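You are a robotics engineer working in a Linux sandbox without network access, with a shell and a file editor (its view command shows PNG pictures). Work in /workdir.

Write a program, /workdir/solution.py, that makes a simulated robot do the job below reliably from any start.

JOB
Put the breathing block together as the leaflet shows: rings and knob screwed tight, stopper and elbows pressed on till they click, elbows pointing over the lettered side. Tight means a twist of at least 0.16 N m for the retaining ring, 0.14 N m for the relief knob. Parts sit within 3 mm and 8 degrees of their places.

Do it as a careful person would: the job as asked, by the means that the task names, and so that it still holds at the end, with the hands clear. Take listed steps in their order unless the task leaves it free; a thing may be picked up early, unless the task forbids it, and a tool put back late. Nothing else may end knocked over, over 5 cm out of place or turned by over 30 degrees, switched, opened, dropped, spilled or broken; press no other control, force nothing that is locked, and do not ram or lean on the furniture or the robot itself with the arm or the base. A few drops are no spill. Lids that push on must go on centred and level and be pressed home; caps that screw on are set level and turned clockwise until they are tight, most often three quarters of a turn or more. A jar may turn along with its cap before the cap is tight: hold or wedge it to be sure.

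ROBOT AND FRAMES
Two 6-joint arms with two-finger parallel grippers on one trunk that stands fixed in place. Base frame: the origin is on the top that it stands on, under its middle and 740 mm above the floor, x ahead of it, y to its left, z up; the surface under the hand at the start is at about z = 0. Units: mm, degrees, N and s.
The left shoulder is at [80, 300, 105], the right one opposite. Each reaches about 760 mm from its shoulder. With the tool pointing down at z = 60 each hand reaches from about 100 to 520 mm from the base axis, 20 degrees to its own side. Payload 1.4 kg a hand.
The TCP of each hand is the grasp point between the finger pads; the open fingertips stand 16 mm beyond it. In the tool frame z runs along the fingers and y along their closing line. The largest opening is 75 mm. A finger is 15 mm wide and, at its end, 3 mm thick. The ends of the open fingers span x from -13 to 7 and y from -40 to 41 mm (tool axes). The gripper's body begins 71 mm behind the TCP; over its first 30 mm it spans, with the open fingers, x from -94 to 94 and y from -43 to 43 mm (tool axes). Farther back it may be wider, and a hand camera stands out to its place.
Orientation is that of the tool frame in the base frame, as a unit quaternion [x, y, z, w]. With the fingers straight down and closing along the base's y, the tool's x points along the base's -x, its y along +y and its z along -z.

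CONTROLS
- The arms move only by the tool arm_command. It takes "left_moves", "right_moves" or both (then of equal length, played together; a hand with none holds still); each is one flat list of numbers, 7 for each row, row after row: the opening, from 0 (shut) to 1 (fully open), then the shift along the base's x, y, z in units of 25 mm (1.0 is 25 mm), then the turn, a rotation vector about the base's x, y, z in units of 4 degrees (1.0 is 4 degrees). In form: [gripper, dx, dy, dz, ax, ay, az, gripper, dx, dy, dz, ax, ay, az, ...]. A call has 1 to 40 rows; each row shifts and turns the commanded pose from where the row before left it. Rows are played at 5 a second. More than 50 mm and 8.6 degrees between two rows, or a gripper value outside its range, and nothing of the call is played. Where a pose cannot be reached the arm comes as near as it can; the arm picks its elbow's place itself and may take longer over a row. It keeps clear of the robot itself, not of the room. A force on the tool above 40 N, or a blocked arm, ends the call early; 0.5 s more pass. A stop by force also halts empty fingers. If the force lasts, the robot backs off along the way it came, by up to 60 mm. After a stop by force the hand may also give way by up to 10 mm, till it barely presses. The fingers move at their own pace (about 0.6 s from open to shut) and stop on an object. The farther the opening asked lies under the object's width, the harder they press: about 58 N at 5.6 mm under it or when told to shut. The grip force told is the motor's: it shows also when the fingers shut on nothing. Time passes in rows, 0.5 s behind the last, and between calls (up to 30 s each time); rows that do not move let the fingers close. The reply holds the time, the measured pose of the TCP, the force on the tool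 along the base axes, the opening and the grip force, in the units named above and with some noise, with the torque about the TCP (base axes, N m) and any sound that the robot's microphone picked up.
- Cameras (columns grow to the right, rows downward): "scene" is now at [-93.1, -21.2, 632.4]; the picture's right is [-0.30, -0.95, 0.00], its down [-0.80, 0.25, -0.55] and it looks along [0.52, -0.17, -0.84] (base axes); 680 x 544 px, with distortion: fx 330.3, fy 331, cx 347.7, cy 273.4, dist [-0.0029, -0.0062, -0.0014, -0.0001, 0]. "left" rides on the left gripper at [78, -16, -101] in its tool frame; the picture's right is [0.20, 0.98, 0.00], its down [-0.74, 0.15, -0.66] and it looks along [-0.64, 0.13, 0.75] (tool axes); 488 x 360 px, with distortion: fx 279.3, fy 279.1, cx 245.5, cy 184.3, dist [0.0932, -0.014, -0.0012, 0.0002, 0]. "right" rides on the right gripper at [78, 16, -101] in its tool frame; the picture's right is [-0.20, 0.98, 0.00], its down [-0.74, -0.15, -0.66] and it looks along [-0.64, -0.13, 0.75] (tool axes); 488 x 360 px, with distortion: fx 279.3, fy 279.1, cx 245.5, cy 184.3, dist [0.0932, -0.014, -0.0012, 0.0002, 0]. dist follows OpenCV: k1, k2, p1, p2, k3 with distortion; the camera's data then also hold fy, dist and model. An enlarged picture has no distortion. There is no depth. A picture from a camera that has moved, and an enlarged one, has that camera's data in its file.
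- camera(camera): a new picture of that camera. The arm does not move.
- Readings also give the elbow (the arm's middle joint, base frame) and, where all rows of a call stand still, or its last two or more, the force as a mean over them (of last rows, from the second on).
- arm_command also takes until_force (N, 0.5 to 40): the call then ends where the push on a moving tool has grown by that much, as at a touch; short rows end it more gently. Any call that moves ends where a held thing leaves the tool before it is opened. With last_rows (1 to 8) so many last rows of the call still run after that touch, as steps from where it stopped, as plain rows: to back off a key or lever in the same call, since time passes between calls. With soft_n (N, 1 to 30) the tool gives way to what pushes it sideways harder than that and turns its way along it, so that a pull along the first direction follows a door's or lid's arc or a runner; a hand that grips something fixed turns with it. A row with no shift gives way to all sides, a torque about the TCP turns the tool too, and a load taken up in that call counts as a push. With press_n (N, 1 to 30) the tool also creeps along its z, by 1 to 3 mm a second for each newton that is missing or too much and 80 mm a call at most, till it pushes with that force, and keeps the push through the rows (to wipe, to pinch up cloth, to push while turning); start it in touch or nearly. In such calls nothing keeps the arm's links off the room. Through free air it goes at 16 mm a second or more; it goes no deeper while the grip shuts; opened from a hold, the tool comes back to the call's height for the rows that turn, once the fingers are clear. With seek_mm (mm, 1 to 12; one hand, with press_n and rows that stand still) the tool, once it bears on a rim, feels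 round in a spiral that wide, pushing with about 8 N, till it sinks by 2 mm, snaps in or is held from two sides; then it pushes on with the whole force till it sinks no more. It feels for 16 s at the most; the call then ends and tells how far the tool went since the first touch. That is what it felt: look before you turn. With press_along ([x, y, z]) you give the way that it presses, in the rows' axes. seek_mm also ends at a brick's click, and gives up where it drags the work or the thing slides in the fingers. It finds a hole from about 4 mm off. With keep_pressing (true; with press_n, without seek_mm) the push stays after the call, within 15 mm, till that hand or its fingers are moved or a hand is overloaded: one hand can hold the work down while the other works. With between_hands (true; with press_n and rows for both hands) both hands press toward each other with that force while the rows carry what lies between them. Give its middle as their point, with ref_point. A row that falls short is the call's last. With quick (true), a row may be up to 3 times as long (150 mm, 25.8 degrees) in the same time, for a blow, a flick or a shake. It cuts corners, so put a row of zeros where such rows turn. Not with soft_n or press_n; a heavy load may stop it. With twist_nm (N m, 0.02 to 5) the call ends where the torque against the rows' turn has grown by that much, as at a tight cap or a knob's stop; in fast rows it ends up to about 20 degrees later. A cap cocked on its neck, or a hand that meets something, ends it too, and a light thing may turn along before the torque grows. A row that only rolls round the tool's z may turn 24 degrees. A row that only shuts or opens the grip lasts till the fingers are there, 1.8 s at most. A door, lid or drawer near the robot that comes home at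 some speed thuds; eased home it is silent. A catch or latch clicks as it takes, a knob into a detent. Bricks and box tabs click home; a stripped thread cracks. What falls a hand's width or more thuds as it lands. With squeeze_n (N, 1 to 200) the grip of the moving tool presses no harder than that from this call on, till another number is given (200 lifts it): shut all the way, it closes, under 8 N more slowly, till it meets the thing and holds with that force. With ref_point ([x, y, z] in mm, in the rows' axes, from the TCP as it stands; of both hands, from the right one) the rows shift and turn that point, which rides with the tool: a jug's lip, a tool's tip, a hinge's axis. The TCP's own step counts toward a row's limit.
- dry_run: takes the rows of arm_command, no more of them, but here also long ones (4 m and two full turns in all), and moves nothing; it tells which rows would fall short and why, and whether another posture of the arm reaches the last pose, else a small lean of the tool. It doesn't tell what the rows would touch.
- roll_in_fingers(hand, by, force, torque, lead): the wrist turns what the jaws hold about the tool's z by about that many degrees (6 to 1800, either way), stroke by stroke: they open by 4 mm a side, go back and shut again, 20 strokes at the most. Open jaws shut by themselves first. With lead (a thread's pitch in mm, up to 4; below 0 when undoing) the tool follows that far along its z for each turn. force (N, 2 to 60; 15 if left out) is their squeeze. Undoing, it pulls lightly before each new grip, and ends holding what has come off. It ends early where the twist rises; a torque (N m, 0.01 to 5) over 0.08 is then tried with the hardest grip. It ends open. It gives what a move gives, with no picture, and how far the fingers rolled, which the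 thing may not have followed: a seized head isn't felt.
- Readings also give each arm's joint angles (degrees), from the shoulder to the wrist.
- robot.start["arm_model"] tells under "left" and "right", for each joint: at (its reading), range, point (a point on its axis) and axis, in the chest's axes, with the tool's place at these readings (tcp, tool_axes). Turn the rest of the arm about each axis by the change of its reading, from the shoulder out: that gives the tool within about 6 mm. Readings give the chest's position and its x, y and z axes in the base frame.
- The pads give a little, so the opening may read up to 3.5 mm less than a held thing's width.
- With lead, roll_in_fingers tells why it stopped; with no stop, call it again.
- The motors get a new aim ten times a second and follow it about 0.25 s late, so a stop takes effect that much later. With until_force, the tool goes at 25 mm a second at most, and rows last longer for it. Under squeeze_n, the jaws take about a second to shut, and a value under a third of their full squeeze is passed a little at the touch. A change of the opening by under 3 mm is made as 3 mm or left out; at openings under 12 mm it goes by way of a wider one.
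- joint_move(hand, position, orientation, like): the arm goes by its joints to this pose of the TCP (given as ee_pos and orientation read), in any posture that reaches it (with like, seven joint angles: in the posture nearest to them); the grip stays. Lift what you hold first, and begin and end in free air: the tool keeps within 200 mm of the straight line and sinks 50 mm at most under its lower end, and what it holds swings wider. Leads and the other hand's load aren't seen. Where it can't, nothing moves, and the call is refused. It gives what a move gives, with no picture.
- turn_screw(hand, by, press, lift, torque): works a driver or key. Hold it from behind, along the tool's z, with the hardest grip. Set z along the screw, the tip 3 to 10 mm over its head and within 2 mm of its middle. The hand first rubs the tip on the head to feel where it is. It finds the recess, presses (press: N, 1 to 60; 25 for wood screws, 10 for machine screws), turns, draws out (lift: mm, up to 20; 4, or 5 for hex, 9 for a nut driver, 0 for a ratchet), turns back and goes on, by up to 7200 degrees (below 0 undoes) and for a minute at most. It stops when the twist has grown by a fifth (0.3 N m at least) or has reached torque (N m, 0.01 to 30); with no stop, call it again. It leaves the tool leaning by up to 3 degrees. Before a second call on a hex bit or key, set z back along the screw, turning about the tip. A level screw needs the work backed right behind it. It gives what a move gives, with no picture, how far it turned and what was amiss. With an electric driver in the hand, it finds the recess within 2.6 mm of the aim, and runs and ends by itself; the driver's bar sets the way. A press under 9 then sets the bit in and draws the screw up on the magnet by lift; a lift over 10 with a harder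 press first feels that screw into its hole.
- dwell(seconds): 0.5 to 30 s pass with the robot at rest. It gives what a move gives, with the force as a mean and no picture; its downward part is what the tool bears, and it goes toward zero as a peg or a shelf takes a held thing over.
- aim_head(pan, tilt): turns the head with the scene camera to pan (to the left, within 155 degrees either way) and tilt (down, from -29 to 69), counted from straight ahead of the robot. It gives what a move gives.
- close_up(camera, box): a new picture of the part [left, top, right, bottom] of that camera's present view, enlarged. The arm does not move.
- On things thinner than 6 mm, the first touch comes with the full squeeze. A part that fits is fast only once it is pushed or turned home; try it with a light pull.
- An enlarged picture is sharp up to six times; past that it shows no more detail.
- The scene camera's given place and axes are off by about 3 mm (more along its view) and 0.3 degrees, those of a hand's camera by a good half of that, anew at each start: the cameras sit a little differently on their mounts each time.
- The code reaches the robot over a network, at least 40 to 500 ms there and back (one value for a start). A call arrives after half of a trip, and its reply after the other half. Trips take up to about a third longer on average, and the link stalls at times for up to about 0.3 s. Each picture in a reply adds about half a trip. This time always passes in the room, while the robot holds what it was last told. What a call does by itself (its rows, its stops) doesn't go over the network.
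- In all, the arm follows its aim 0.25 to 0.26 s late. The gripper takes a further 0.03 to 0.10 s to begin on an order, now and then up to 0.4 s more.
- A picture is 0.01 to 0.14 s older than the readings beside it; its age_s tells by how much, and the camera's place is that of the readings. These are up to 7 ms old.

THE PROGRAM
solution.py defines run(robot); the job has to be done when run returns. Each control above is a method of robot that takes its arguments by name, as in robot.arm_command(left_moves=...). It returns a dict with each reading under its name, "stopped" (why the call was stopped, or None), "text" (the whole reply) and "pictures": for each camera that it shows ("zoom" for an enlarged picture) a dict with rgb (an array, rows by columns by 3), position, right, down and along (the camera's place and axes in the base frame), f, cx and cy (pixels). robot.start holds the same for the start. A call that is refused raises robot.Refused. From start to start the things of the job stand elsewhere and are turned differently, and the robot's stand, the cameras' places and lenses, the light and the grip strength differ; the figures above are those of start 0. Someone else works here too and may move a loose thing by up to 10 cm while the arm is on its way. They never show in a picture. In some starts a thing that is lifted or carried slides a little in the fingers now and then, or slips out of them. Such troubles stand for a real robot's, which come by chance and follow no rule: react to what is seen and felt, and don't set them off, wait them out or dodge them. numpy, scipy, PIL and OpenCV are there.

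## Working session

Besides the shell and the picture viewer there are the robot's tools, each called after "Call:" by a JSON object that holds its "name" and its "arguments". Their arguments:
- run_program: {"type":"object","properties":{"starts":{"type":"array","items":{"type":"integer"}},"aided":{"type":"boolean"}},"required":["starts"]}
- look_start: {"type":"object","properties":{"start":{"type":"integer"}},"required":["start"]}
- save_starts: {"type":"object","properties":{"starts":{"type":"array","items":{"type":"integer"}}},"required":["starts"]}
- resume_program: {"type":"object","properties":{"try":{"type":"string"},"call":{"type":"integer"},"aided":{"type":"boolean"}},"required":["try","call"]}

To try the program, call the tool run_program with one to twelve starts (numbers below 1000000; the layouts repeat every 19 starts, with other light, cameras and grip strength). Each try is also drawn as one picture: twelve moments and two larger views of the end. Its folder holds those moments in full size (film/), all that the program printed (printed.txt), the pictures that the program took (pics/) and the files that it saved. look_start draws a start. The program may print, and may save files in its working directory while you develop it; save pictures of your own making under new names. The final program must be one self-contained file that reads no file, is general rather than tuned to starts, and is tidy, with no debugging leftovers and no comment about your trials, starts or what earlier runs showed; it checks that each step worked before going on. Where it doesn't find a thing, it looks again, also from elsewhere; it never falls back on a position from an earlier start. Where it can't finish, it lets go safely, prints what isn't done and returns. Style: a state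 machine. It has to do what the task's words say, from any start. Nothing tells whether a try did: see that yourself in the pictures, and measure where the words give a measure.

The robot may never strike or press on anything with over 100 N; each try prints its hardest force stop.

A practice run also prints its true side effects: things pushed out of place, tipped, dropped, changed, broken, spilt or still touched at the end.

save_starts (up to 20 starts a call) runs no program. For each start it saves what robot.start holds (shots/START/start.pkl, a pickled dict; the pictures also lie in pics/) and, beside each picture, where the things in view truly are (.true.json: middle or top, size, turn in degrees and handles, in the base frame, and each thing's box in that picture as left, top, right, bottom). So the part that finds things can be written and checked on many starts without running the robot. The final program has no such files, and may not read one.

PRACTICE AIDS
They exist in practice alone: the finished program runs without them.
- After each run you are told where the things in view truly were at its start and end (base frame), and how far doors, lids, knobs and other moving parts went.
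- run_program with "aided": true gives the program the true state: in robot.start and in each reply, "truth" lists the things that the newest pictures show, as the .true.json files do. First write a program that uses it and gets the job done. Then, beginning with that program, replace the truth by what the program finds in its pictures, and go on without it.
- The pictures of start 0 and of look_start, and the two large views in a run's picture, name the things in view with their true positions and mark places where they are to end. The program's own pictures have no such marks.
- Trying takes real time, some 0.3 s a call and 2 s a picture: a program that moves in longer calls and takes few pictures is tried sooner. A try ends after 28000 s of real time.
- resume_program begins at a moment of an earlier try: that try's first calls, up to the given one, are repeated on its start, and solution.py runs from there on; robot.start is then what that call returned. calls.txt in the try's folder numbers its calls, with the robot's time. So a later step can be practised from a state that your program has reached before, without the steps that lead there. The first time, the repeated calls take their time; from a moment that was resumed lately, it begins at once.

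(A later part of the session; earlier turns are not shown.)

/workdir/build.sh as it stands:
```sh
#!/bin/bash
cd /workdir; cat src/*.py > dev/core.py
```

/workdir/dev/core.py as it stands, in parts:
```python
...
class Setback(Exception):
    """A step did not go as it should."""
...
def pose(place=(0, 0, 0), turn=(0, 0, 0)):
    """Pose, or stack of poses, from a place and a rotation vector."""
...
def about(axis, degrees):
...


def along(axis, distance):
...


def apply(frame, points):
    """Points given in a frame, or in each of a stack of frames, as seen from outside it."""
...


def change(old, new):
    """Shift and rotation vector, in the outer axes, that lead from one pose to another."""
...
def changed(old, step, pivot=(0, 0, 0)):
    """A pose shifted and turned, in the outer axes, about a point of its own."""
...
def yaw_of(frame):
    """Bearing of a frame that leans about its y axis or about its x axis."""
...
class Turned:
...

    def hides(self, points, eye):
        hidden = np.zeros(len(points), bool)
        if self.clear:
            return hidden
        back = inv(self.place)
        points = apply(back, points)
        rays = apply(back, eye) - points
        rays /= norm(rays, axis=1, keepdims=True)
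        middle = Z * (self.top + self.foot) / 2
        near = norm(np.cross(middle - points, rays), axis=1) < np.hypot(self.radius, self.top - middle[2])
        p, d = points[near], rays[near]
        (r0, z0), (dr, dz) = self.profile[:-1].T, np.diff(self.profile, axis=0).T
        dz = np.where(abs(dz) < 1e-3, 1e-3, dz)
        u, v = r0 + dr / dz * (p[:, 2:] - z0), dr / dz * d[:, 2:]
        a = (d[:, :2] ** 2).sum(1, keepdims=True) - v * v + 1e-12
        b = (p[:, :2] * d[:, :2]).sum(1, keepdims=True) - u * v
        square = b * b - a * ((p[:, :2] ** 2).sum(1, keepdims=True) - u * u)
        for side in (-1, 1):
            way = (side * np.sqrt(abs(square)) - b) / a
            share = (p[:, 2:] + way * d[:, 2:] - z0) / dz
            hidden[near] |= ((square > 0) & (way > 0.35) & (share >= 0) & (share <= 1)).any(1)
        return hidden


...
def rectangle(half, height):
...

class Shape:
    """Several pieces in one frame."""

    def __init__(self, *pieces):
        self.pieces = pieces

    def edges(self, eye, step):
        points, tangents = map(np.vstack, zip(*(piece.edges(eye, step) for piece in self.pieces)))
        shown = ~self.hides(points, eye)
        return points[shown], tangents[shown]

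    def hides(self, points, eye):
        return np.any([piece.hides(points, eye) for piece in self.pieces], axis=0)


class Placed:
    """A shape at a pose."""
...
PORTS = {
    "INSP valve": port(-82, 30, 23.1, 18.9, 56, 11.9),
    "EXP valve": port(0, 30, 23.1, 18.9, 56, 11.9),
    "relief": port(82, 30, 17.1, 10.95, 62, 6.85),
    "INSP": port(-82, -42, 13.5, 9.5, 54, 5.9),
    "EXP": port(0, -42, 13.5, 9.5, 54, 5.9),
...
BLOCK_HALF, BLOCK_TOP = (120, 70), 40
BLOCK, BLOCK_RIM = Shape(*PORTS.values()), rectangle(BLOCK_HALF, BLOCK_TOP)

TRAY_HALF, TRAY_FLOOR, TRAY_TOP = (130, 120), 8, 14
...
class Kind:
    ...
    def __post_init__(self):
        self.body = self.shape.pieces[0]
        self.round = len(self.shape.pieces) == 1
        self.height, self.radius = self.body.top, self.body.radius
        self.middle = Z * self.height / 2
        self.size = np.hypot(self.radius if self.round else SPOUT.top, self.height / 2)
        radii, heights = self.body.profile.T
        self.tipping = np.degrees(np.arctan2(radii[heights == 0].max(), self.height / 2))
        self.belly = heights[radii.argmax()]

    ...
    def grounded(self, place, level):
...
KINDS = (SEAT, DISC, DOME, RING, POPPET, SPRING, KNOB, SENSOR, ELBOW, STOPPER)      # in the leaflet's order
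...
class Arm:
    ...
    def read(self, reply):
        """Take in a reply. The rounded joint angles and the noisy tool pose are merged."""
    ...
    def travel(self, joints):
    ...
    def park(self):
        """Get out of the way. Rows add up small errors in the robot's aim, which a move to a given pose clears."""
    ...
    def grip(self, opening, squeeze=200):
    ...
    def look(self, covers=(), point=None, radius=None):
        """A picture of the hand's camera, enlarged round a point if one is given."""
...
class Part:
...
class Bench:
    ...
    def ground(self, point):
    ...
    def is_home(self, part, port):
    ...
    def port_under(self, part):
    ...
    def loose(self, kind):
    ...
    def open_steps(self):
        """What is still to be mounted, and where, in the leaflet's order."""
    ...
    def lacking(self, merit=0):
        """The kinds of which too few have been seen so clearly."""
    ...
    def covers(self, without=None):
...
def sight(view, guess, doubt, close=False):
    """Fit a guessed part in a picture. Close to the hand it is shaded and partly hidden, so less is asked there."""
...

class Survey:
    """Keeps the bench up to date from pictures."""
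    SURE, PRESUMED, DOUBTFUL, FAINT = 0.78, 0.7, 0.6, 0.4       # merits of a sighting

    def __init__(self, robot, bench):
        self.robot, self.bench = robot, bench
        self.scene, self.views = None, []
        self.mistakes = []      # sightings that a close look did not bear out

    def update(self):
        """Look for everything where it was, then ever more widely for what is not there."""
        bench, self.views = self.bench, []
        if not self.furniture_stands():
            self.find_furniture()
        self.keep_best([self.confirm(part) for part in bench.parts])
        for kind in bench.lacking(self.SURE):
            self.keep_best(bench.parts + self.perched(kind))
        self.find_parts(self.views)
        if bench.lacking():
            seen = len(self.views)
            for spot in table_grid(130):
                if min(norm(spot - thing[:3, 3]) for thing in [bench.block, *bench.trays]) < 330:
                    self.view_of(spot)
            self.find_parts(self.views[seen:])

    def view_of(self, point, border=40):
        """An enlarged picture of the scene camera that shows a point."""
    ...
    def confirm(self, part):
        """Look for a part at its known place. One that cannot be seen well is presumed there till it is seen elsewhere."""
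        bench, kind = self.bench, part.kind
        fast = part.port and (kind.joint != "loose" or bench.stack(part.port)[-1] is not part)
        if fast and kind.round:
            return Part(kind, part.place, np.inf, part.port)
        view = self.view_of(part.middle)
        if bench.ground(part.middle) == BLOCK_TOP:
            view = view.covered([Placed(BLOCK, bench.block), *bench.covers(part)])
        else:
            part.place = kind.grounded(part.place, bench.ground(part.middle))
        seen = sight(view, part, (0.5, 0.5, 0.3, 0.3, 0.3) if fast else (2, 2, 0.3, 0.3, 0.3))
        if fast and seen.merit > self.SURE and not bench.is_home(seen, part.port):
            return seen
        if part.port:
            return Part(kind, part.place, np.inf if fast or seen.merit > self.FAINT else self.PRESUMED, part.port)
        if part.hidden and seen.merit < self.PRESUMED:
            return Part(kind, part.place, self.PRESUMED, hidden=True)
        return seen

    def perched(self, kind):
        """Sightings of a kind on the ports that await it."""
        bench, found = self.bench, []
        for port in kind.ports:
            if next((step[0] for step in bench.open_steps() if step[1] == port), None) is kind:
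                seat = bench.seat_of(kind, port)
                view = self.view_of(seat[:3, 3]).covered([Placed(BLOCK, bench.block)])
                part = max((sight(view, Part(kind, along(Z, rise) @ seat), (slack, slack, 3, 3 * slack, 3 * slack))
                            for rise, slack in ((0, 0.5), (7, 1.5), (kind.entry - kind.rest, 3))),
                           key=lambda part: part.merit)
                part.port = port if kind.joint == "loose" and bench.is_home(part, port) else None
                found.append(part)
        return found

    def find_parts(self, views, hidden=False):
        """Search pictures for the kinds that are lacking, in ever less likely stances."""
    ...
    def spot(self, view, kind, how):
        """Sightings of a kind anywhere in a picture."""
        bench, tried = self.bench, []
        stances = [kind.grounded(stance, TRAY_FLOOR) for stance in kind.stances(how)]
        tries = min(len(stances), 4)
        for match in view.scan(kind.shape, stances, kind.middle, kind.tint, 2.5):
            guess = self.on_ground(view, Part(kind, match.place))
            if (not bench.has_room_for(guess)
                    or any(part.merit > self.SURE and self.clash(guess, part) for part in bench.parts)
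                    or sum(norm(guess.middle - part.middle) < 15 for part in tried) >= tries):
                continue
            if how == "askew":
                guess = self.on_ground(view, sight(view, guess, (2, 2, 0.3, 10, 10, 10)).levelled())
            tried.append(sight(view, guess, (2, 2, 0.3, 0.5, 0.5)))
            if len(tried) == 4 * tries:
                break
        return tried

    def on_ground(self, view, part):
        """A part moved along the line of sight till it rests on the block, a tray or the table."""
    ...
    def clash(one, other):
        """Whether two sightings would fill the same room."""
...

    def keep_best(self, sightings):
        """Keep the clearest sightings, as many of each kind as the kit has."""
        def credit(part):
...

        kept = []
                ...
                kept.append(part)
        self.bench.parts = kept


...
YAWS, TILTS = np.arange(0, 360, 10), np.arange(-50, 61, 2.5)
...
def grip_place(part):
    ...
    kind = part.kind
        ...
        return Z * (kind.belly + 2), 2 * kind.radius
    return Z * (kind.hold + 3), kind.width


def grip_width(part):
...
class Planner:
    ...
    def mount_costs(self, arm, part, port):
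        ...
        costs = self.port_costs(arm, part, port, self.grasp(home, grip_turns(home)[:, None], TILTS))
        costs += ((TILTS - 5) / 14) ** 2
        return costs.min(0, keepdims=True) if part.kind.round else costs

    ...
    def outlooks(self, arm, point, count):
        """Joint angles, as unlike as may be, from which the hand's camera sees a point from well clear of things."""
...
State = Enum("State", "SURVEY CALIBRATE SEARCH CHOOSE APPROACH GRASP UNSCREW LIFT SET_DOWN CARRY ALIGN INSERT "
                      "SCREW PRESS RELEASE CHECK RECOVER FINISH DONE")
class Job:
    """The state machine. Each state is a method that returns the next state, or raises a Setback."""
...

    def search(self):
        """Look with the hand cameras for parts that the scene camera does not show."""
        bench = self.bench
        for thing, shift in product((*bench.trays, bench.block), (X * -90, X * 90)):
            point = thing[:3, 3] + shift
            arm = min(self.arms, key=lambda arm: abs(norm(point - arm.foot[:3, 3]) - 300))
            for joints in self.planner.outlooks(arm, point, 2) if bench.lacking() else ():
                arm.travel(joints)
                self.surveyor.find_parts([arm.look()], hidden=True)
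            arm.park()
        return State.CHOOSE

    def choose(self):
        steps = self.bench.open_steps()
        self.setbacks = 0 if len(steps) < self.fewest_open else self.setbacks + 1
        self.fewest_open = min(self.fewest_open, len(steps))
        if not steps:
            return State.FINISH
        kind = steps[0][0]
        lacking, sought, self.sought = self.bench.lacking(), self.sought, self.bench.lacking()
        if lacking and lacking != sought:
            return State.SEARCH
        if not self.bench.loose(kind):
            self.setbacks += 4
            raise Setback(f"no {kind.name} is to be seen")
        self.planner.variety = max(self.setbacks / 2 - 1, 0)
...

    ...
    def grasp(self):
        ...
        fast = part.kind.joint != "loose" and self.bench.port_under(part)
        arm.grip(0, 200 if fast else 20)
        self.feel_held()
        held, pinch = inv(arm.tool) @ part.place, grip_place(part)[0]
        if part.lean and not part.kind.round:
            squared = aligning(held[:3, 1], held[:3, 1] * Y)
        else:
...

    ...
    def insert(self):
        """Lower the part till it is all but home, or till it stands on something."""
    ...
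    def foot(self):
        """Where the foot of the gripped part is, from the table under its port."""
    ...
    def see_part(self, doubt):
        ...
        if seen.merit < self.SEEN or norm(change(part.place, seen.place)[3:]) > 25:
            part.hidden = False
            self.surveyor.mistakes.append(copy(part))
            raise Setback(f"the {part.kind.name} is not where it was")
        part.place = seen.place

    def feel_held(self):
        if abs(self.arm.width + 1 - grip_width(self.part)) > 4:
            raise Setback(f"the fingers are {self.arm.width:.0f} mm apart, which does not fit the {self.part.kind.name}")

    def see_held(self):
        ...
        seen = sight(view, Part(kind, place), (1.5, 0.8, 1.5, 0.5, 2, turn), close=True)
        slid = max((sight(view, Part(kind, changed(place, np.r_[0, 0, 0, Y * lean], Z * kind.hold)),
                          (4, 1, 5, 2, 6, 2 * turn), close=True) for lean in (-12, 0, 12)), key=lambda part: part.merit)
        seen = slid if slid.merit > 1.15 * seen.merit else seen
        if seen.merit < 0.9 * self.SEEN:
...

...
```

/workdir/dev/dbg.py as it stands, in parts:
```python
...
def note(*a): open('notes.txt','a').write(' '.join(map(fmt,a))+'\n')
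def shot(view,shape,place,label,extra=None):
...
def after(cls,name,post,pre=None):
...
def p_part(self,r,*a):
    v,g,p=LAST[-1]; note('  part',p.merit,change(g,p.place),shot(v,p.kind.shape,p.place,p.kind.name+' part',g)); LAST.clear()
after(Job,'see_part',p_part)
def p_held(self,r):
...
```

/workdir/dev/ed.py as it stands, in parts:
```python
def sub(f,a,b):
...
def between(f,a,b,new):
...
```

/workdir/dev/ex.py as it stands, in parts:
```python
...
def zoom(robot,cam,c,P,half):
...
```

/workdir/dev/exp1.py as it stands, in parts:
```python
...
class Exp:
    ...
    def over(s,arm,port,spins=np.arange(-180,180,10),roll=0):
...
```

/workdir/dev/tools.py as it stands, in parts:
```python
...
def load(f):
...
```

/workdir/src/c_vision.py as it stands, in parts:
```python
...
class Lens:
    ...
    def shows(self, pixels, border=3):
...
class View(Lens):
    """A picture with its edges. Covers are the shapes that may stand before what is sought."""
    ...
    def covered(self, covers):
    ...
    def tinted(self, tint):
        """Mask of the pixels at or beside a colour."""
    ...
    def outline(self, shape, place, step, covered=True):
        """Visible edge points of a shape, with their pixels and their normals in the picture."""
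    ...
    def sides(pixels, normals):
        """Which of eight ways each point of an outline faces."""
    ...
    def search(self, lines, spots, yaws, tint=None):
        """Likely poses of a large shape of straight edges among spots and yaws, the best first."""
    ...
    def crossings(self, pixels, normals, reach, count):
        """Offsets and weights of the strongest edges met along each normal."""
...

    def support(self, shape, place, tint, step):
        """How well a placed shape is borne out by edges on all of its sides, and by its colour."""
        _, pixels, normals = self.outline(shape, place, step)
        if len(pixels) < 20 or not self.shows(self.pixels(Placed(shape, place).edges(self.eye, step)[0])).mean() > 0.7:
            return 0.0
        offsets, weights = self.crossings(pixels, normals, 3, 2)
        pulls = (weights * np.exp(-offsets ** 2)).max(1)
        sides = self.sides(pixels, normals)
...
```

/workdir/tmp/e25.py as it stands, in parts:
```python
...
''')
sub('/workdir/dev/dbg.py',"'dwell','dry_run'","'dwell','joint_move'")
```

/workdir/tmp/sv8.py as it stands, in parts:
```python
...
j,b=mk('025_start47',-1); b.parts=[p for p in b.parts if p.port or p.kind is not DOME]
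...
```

View /workdir/tmp/m.png

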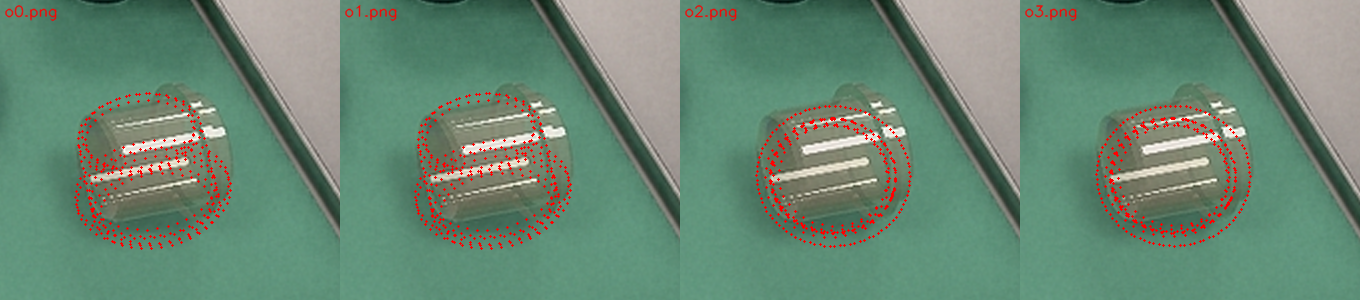

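```bash
cd /workdir && cp -r src tmp/src_025 && cat > tmp/e31.py <<'E'
import sys; sys.path.insert(0,'dev')
from ed import sub, between
# shapes
sub('b','''    def hides(self, points, eye):
        hidden = np.zeros(len(points), bool)
''','''    def faces(self):
        """Points round the middles of its broader faces."""
        middles = [(a + b) / 2 for a, b in zip(self.profile, self.profile[1:]) if norm(b - a) > 2.5]
        return np.vstack([apply(self.place @ about(Z, np.linspace(0, 360, 4 + 2 * int(radius))), (radius, 0, height))
                          for radius, height in middles])

    def hides(self, points, eye):
        hidden = np.zeros(len(points), bool)
''')
sub('b','''class Shape:
''','''class Box:
    """A box that stands on the origin. It only hides things."""

    def __init__(self, half, height):
        self.corners = np.array([(-half[0], -half[1], 0), (*half, height)])

    def edges(self, eye, step):
        return np.zeros((2, 0, 3))

    def hides(self, points, eye):
        ways = (self.corners[:, None] - points) / (eye - points + 1e-9)
        return np.maximum(ways.min(0).max(1), 0) < ways.max(0).min(1)


class Shape:
''')
sub('d','''BLOCK, BLOCK_RIM = Shape(*PORTS.values()), rectangle(BLOCK_HALF, BLOCK_TOP)
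''','''BLOCK, BLOCK_RIM = Shape(*PORTS.values(), Box(BLOCK_HALF, BLOCK_TOP - 1)), rectangle(BLOCK_HALF, BLOCK_TOP)
''')
sub('d','''        self.middle = Z * self.height / 2
''','''        self.middle = Z * self.height / 2
        self.faces = np.vstack([piece.faces() for piece in self.shape.pieces])
''')
between('c','    def support(self, shape, place, tint, step):','        offsets, weights = self.crossings(pixels, normals, 3, 2)','''    def support(self, shape, place, tint, step):
        """How well a placed shape is borne out by edges of its colour on all of its sides."""
        _, pixels, normals = self.outline(shape, place, step)
        whole = self.pixels(Placed(shape, place).edges(self.eye, step)[0])
        if len(pixels) < max(20, 0.35 * len(whole)) or self.shows(whole).mean() < 0.7:
            return 0.0
''')
open('src/c_vision.py','a').write('''
    def colour_share(self, kind, place):
        """The share of a part's visible faces that have its colour."""
        points = apply(place, kind.faces)
        for cover in (Placed(kind.shape, place), *self.covers):
            points = points[~cover.hides(points, self.eye)]
        pixels = self.pixels(points)
        x, y = np.round(pixels[self.shows(pixels)]).astype(int).T
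        return (self.tinted(kind.tint)[y, x].sum() + 1) / (len(x) + 1)
''')
E
cat dev/ed.py; python3 tmp/e31.py && ./build.sh && sed -n '/def support/,$p' src/c_vision.py && cat > tmp/cs1.py <<'E'
import sys; sys.path.insert(0,'dev'); sys.path.insert(0,'tmp')
from pl1 import *
import collections
D=collections.defaultdict(list)
for d in sorted(glob.glob('runs/024*')+glob.glob('runs/021*')):
    for f in sorted(glob.glob(d+'/ov/*.pkl')):
        try: pic,pl,cov,P,lab,g=pickle.load(open(f,'rb'))
        except Exception as e: continue
        if lab=='block' or ('held' in lab and int(f[-5])%2): continue
        k=next(k for k in KINDS if lab.startswith(k.name)); pic['rgb']=cv2.imdecode(pic['rgb'],1)
        v=View(pic,pl,cov); D[k.name,lab.split()[-1]].append((round(v.colour_share(k,P),2),f[5:8]+f[14:16]+'#'+f[-7:-4]))
    BEN=pickle.load(open(d+'/bench.pkl','rb')); vs=[View(load(f)) for f in sorted(glob.glob(d+'/pics/*zoom.png'))[:3]]
    for k,P,m,port in BEN[0][3]:
        for v in vs:
            if v.shows(v.pixels(P[:3,3]),40): D[KINDS[k].name,'scene'].append((round(v.colour_share(KINDS[k],P),2),d[-2:])); break
for k in sorted(D):
    a=sorted(D[k]); print(k,len(a),'med',a[len(a)//2][0],' '.join('%.2f:%s'%x for x in a[:4] if x[0]<.85))
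E
timeout 570 python3 tmp/cs1.py
```

```text
def sub(f,a,b):
    import glob
    f=glob.glob('/workdir/src/%s_*.py'%f)[0] if len(f)==1 else f
    s=open(f).read(); assert s.count(a)==1,(f,a,s.count(a)); open(f,'w').write(s.replace(a,b))

def between(f,a,b,new):
    import glob
    f=glob.glob('/workdir/src/%s_*.py'%f)[0]; s=open(f).read(); assert s.count(a)==1,a; i=s.index(a); j=s.index(b,i); open(f,'w').write(s[:i]+new+s[j:])
    def support(self, shape, place, tint, step):
        """How well a placed shape is borne out by edges of its colour on all of its sides."""
        _, pixels, normals = self.outline(shape, place, step)
        whole = self.pixels(Placed(shape, place).edges(self.eye, step)[0])
        if len(pixels) < max(20, 0.35 * len(whole)) or self.shows(whole).mean() < 0.7:
            return 0.0
        offsets, weights = self.crossings(pixels, normals, 3, 2)
        pulls = (weights * np.exp(-offsets ** 2)).max(1)
        sides = self.sides(pixels, normals)
        counts = np.bincount(sides)
        shares = (np.bincount(sides, pulls) + pulls.mean()) / (counts + 1)
        x, y = np.round(pixels).astype(int).T
        return float(np.sqrt(self.tinted(tint)[y, x].mean()) / np.mean(1 / (shares + 0.02)))

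    def colour_share(self, kind, place):
        """The share of a part's visible faces that have its colour."""
        points = apply(place, kind.faces)
        for cover in (Placed(kind.shape, place), *self.covers):
            points = points[~cover.hides(points, self.eye)]
        pixels = self.pixels(points)
        x, y = np.round(pixels[self.shows(pixels)]).astype(int).T
        return (self.tinted(kind.tint)[y, x].sum() + 1) / (len(x) + 1)
('flow sensor', 'check') 32 med 0.76 0.70:02435#143 0.73:02125#149 0.73:02127#137 0.73:02442#138
('flow sensor', 'held') 73 med 0.48 0.08:02126#124 0.08:02126#126 0.10:02133#124 0.11:02125#144
('flow sensor', 'part') 74 med 0.77 0.51:02120#123 0.54:02451#143 0.62:02442#140 0.63:02451#142
('flow sensor', 'scene') 32 med 0.98 0.81:41
('hose elbow', 'check') 33 med 1.0 
('hose elbow', 'held') 80 med 0.87 0.31:02126#202 0.31:02127#162 0.37:02126#148 0.39:02120#146
('hose elbow', 'part') 89 med 0.9 0.12:02133#175 0.61:02133#176 0.75:02126#204 0.75:02441#155
('hose elbow', 'scene') 32 med 0.87 0.74:26 0.74:35 0.74:37 0.74:41
('port stopper', 'check') 15 med 1.0 
('port stopper', 'held') 68 med 1.0 0.03:02127#182 0.07:02127#180 0.08:02120#174 0.21:02124#192
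('port stopper', 'part') 46 med 1.0 0.48:02124#187 0.48:02126#178 0.48:02437#178 0.48:02437#179
('port stopper', 'scene') 16 med 0.68 0.45:42 0.50:24 0.50:25 0.50:27
('relief knob', 'check') 16 med 0.86 0.81:02127#126 0.83:02437#133 0.84:02436#123 0.84:02441#121
('relief knob', 'held') 35 med 0.58 0.39:02124#128 0.39:02124#130 0.43:02126#116 0.43:02126#118
('relief knob', 'part') 40 med 0.82 0.58:02441#112 0.67:02442#118 0.71:02440#117 0.73:02120#112
('relief knob', 'scene') 16 med 0.86 
('relief poppet', 'check') 16 med 0.81 0.19:02127#099 0.19:02130#100 0.42:02124#100 0.42:02126#099
('relief poppet', 'held') 34 med 1.0 0.20:02125#094 0.25:02124#092 0.25:02124#094 0.33:02120#094
('relief poppet', 'part') 36 med 0.83 0.60:02125#091 0.64:02437#102 0.64:02441#090 0.66:02126#090
('relief poppet', 'scene') 16 med 0.98 0.83:40
('relief spring', 'check') 16 med 0.88 0.26:02130#111 0.29:02127#115 0.33:02125#111 0.53:02131#110
('relief spring', 'held') 35 med 0.88 0.14:02126#102 0.14:02126#104 0.22:02131#102 0.40:02451#114
('relief spring', 'part') 32 med 0.94 0.35:02131#101 0.52:02120#101 0.61:02436#101 0.61:02440#105
('relief spring', 'scene') 16 med 1.0 
('retaining ring', 'check') 32 med 0.64 0.58:02131#077 0.60:02451#078 0.61:02124#089 0.61:02127#077
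('retaining ring', 'held') 66 med 0.7 0.12:02124#084 0.12:02124#086 0.17:02125#084 0.18:02125#086
('retaining ring', 'part') 76 med 0.97 0.50:02437#091 0.62:02437#090 0.65:02441#079 0.71:02131#079
('retaining ring', 'scene') 32 med 1.0 
('valve disc', 'check') 32 med 1.0 0.82:02441#033
('valve disc', 'held') 64 med 0.57 0.05:02435#036 0.07:02452#038 0.11:02120#036 0.11:02125#026
('valve disc', 'part') 65 med 0.88 0.03:02130#034 0.24:02452#024 0.46:02125#025 0.47:02441#024
('valve disc', 'scene') 32 med 1.0 
('valve dome', 'check') 32 med 1.0 
('valve dome', 'held') 64 med 0.99 0.81:02133#060 0.82:02120#052 0.82:02126#050 0.82:02126#052
('valve dome', 'part') 66 med 1.0 0.70:02124#045
('valve dome', 'scene') 32 med 1.0 
('valve seat', 'check') 32 med 0.7 0.61:02120#022 0.62:02130#011 0.62:02436#022 0.62:02437#022
('valve seat', 'held') 64 med 0.81 0.28:02124#008 0.32:02130#014 0.33:02120#006 0.33:02120#008
('valve seat', 'part') 66 med 0.86 0.01:02442#012 0.22:02125#001 0.76:02131#001 0.76:02131#012
('valve seat', 'scene') 32 med 0.78 0.75:33 0.75:52 0.76:24 0.76:27
```

```bash
cd /workdir && cat > tmp/e32.py <<'E'
import sys; sys.path.insert(0,'dev')
from ed import sub, between
between('b','    def faces(self):','    def hides(self, points, eye):','')
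sub('d','''        self.faces = np.vstack([piece.faces() for piece in self.shape.pieces])
''','')
s=open('src/c_vision.py').read(); open('src/c_vision.py','w').write(s[:s.index('\n    def colour_share')])
# survey
sub('g','''        self.mistakes = []      # sightings that a close look did not bear out
''','''        self.hints = []         # sightings that were too faint to keep
        self.mistakes = []      # sightings that the hand did not bear out
''')
sub('g','''        bench, self.views = self.bench, []
        if not self.furn''','''        bench, self.views, self.hints = self.bench, [], []
        if not self.furn''')
between('g','''        view = self.view_of(part.middle)
        if bench.ground''','        seen = sight(view, part, (0.5','''        view = self.view_of(part.middle)
        if bench.ground(part.middle) == BLOCK_TOP:
            view = view.covered([Placed(BLOCK, bench.block), *bench.covers(part)])
        else:
            view = view.covered([Placed(BLOCK, bench.block)])
            part.place = kind.grounded(part.place, bench.ground(part.middle))
''')
sub('g','''        if part.hidden and seen.merit < self.PRESUMED:
            return Part(kind, part.place, self.PRESUMED, hidden=True)
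        return seen
''','''        return part if part.hidden and seen.merit < self.SURE else seen
''')
sub('g','''                part = max((sight(view, Part(kind, along(Z, rise) @ seat), (slack, slack, 3, 3 * slack, 3 * slack))
                            for rise, slack in ((0, 0.5), (7, 1.5), (kind.entry - kind.rest, 3))),
                           key=lambda part: part.merit)
                part.port = port if kind.joint == "loose" and bench.is_home(part, port) else None
                found.append(part)
''','''                found += [sight(view, Part(kind, along(Z, rise) @ seat), (slack, slack, 3, 3 * slack, 3 * slack))
                          for rise, slack in ((0, 0.5), (7, 1.5), (kind.entry - kind.rest, 3))]
''')
sub('g','''        bench, tried = self.bench, []
        stances =''','''        bench, tried = self.bench, []
        view = view.covered([*view.covers, Placed(BLOCK, bench.block)])
        stances =''')
sub('g','''                break
        return tried
''','''                break
        if how == "fallen" and tried:
            tried.append(self.reconsider(view, clearest(tried)))
        return tried

    def reconsider(self, view, hint):
        """The clearest sighting, in whatever stance, where there was a hint of a part."""
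        kind = hint.kind
        guesses = (Part(kind, pose(hint.middle) @ stance @ pose(-kind.middle))
                   for stance in kind.stances("upright")[:1] + kind.stances("fallen"))
        return clearest(sight(view, self.on_ground(view, guess), (5, 5, 0.3, 0.5, 0.5)) for guess in guesses)

    def leads(self, kinds):
        """Up to three places, well apart, where there were hints of these kinds."""
        places = []
        for hint in sorted(self.hints, key=self.credit, reverse=True):
            if hint.kind in kinds and all(norm(hint.middle - place) > 40 for place in places):
                places.append(hint.middle)
        return places[:3]
''')
between('g','    def keep_best(self, sightings):','        self.bench.parts = kept','''    def credit(self, part):
        return part.merit - 0.15 * sum(part.kind is wrong.kind and norm(change(part.place, wrong.place)) < 10
                                       for wrong in self.mistakes)

    def keep_best(self, sightings):
        """Keep the clearest sightings, as many of each kind as the kit has."""
        kept = []
        for part in sorted(sightings, key=self.credit, reverse=True):
            if any(self.clash(part, other) for other in kept):
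                continue
            if part.merit < self.SURE:
                self.hints.append(part)
            if self.credit(part) > self.DOUBTFUL and sum(other.kind is part.kind for other in kept) < len(part.kind.ports):
                kept.append(part)
''')
sub('g','sightings that were too faint to keep','faint sightings')
sub('g','''class Survey:
''','''def clearest(sightings):
    return max(sightings, key=lambda part: part.merit)


class Survey:
''')
# job
between('i','    def search(self):','        if not self.bench.loose(kind):','''    def search(self):
        """Look with the hand cameras for parts that the scene camera does not show well: where it hints at them, then all over."""
        bench = self.bench
        spots = [thing[:3, 3] + X * shift for thing in (bench.block, *bench.trays) for shift in (90, -90)]
        for point, radius in [*product(self.surveyor.leads(self.sought), [100]), *product(spots, [300])]:
            arm = min(self.arms, key=lambda arm: abs(norm(point - arm.foot[:3, 3]) - 300))
            for joints in self.planner.outlooks(arm, point, 2):
                if set(self.sought) & set(bench.lacking(Survey.SURE)):
                    arm.travel(joints)
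                    self.surveyor.find_parts([arm.look((), point, radius)], hidden=True)
            arm.park()
        return State.CHOOSE

    def choose(self):
        steps = self.bench.open_steps()
        self.setbacks = 0 if len(steps) < self.fewest_open else self.setbacks + 1
        self.fewest_open = min(self.fewest_open, len(steps))
        if not steps:
            return State.FINISH
        kind = steps[0][0]
        doubtful = [kind] if self.setbacks > 2 and kind in self.bench.lacking(Survey.SURE) else []
        sought, self.sought = self.sought, self.bench.lacking() + doubtful
        if self.sought and self.sought != sought:
            return State.SEARCH
''')
sub('i','''            self.setbacks += 4
''','''            self.setbacks, self.sought = self.setbacks + 4, []
''')
sub('i','''            part.hidden = False
            self.surveyor.mistakes.append(copy(part))
            raise Setback''','''            seen = self.surveyor.reconsider(self.arm.look(covers, part.middle, 100), part)
            seen.hidden = True
            self.surveyor.mistakes.append(copy(part))
            self.surveyor.keep_best([seen if other is part else other for other in self.bench.parts])
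            raise Setback''')
sub('i','''        if abs(self.arm.width + 1 - grip_width(self.part)) > 4:
            raise Setback(f"the fingers are {self.arm.width:.0f} mm apart, which does not fit the {self.part.kind.name}")
''','''        part, width = self.part, self.arm.width
        if not part.kind.width - 5 < width < grip_width(part) + 3:
            raise Setback(f"the fingers are {width:.0f} mm apart, which does not fit the {part.kind.name}")
''')
sub('i','''        arm.grip(0, 200 if fast else 20)
''','''        arm.grip(0, 200 if fast else 20)
        part.hidden = False
        if arm.width < part.kind.width - 5:
            self.surveyor.mistakes.append(copy(part))
''')
sub('i','''        slid = max((sight(view, Part(kind, changed(place, np.r_[0, 0, 0, Y * lean], Z * kind.hold)),
                          (4, 1, 5, 2, 6, 2 * turn), close=True) for lean in (-12, 0, 12)), key=lambda part: part.merit)
''','''        slid = clearest(sight(view, Part(kind, changed(place, np.r_[0, 0, 0, Y * lean], Z * kind.hold)),
                              (4, 1, 5, 2, 6, 2 * turn), close=True) for lean in (-12, 0, 12))
''')
sub('h','''    return Z * (kind.hold + 3), kind.width
''','''    return Z * min(kind.hold + 3, kind.height - 6), 2 * kind.radius
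''')
sub('h','''        costs += ((TILTS - 5) / 14) ** 2
''','''        taken = any(other is not part and self.bench.port_under(other) == port for other in self.bench.loose(part.kind))
        costs += np.inf if taken else ((TILTS - 5) / 14) ** 2
''')
sub('dev/dbg.py',"v,g,p=LAST[-1]; note('  part'","v,g,p=LAST[0]; note('  part'")
sub('dev/dbg.py',"after(Job,'see_part',p_part)","after(Job,'see_part',p_part,lambda s,*a:LAST.clear())\nafter(Survey,'reconsider',lambda s,r,v,h:note('  recon',r.kind.name,h.merit,r.merit,r.middle,r.lean,shot(v,r.kind.shape,r.place,r.kind.name+' recon')))")
E
python3 tmp/e32.py && ./build.sh && python3 tmp/sv8.py | head -3; cat > tmp/sv9.py <<'E'
import sys; sys.path.insert(0,'dev'); sys.path.insert(0,'tmp')
from pl1 import *
for run,ns in (('025_start38',(29,30,32)),('025_start46',(37,38,40,41)),('025_start49',(49,50,58))):
    j=Job(R); b=j.bench; BEN=pickle.load(open('runs/%s/bench.pkl'%run,'rb')); b.block,b.trays,b.leaflet,ps=BEN[-1]
    for n in ns:
        pic,pl,cov,P,lab,g=pickle.load(open('runs/%s/ov/%03d.pkl'%(run,n),'rb')); k=next(k for k in KINDS if lab.startswith(k.name)); pic['rgb']=cv2.imdecode(pic['rgb'],1)
        v=View(pic,pl,cov+[Placed(BLOCK,b.block)]); p=sight(v,Part(k,g),(5,5,3,1,1),close=True)
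        pic['rgb']=cv2.resize(pic['rgb'],None,fx=.4,fy=.4,interpolation=cv2.INTER_AREA)
        for q in ('f','fy','cx','cy'):
            if q in pic: pic[q]=pic[q]*.4-(.3 if q[0]=='c' else 0)
        t0=time.time(); r=j.surveyor.reconsider(View(pic,pl,v.covers),Part(k,g))
        print(run,n,round(p.merit,2),'recon',round(r.merit,2),r.middle-Part(k,g).middle,round(r.lean),round(yaw_of(r.place)-yaw_of(g)),round(time.time()-t0))
E
python3 tmp/sv9.py
```

```text
fallen 0.62 [ 279.48 -394.89   28.72] [-0.99 -0.   -0.16] 89
fallen 0.42 [ 275.32 -391.86   28.71] [-0.99 -0.   -0.16] -17
fallen 0.42 [ 275.27 -391.8    28.74] [-0.99  0.   -0.16] -17
025_start38 29 0.75 recon 0.64 [1.71 1.96 0.03] 0 0 1
025_start38 30 0.8 recon 0.24 [-0.05  0.53 -0.5 ] 0 0 1
025_start38 32 0.72 recon 0.41 [-0.33  0.24 -0.86] 0 0 1
025_start46 37 0.67 recon 0.54 [-1.51 -1.8  -0.38] 0 -36 1
025_start46 38 0.7 recon 0.35 [-1.63  2.12  2.35] 0 -36 1
025_start46 40 0.68 recon 0.39 [-1.8   2.78  2.47] 0 -36 1
025_start46 41 0.64 recon 0.56 [-1.96 -2.35 -0.11] 0 0 1
025_start49 49 0.24 recon 0.95 [-7.54 -2.22 -2.3 ] -180 -23 1
025_start49 50 0.24 recon 0.93 [-8.14 -2.45 -2.34] -180 -22 1
025_start49 58 0.31 recon 0.76 [ 15.41  -6.73 -25.88] 127 90 1
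```

```bash
cd /workdir; ls; cat build.sh; wc -l src/*; cat solution.py; ls tmp | head -100; nproc
```

```text
build.sh
dev
pics
runs
shots
solution.py
src
start0
tmp
#!/bin/bash
cd /workdir; cat src/*.py > dev/core.py
   95 src/a_geometry.py
  146 src/b_shapes.py
  244 src/c_vision.py
  118 src/d_parts.py
  227 src/e_arm.py
  147 src/f_bench.py
  231 src/g_survey.py
  242 src/h_plan.py
  462 src/i_job.py
 1912 total
import sys; sys.path.insert(0,'/workdir/dev')
from inject import run
D.pkl
D2.pkl
G.pkl
G2.pkl
a.png
ba.py
ba2.py
ba3.py
bk1.py
cal.py
cal2.py
cal3.py
cal4.py
cal5.py
cands1.pkl
cands10.pkl
cs1.py
dome.py
e21.py
e22.py
e23.py
e24.py
e25.py
e26.py
e27.py
e28.py
e29.py
e30.py
e31.py
e32.py
far.py
fing.py
fing2.py
fing3.py
fing4.py
furn.pkl
g1.py
g2.py
kin2.py
lst.py
m.png
m2.png
map.py
ms1.py
o0.png
o1.png
o2.png
o3.png
o4.png
o5.png
ov.py
ov0.png
ov1.png
ov2.png
ov3.png
pl1.py
pl2.py
pl3.py
prof.py
prof2.py
prof3.py
rect.py
show.py
src_025
st2.py
st3.py
st4.py
st5.py
st6.py
steps.py
sv1.py
sv2.py
sv3.py
sv4.py
sv5.py
sv6.py
sv7.py
sv8.py
sv9.py
truth.pkl
yaw1.py
2
```

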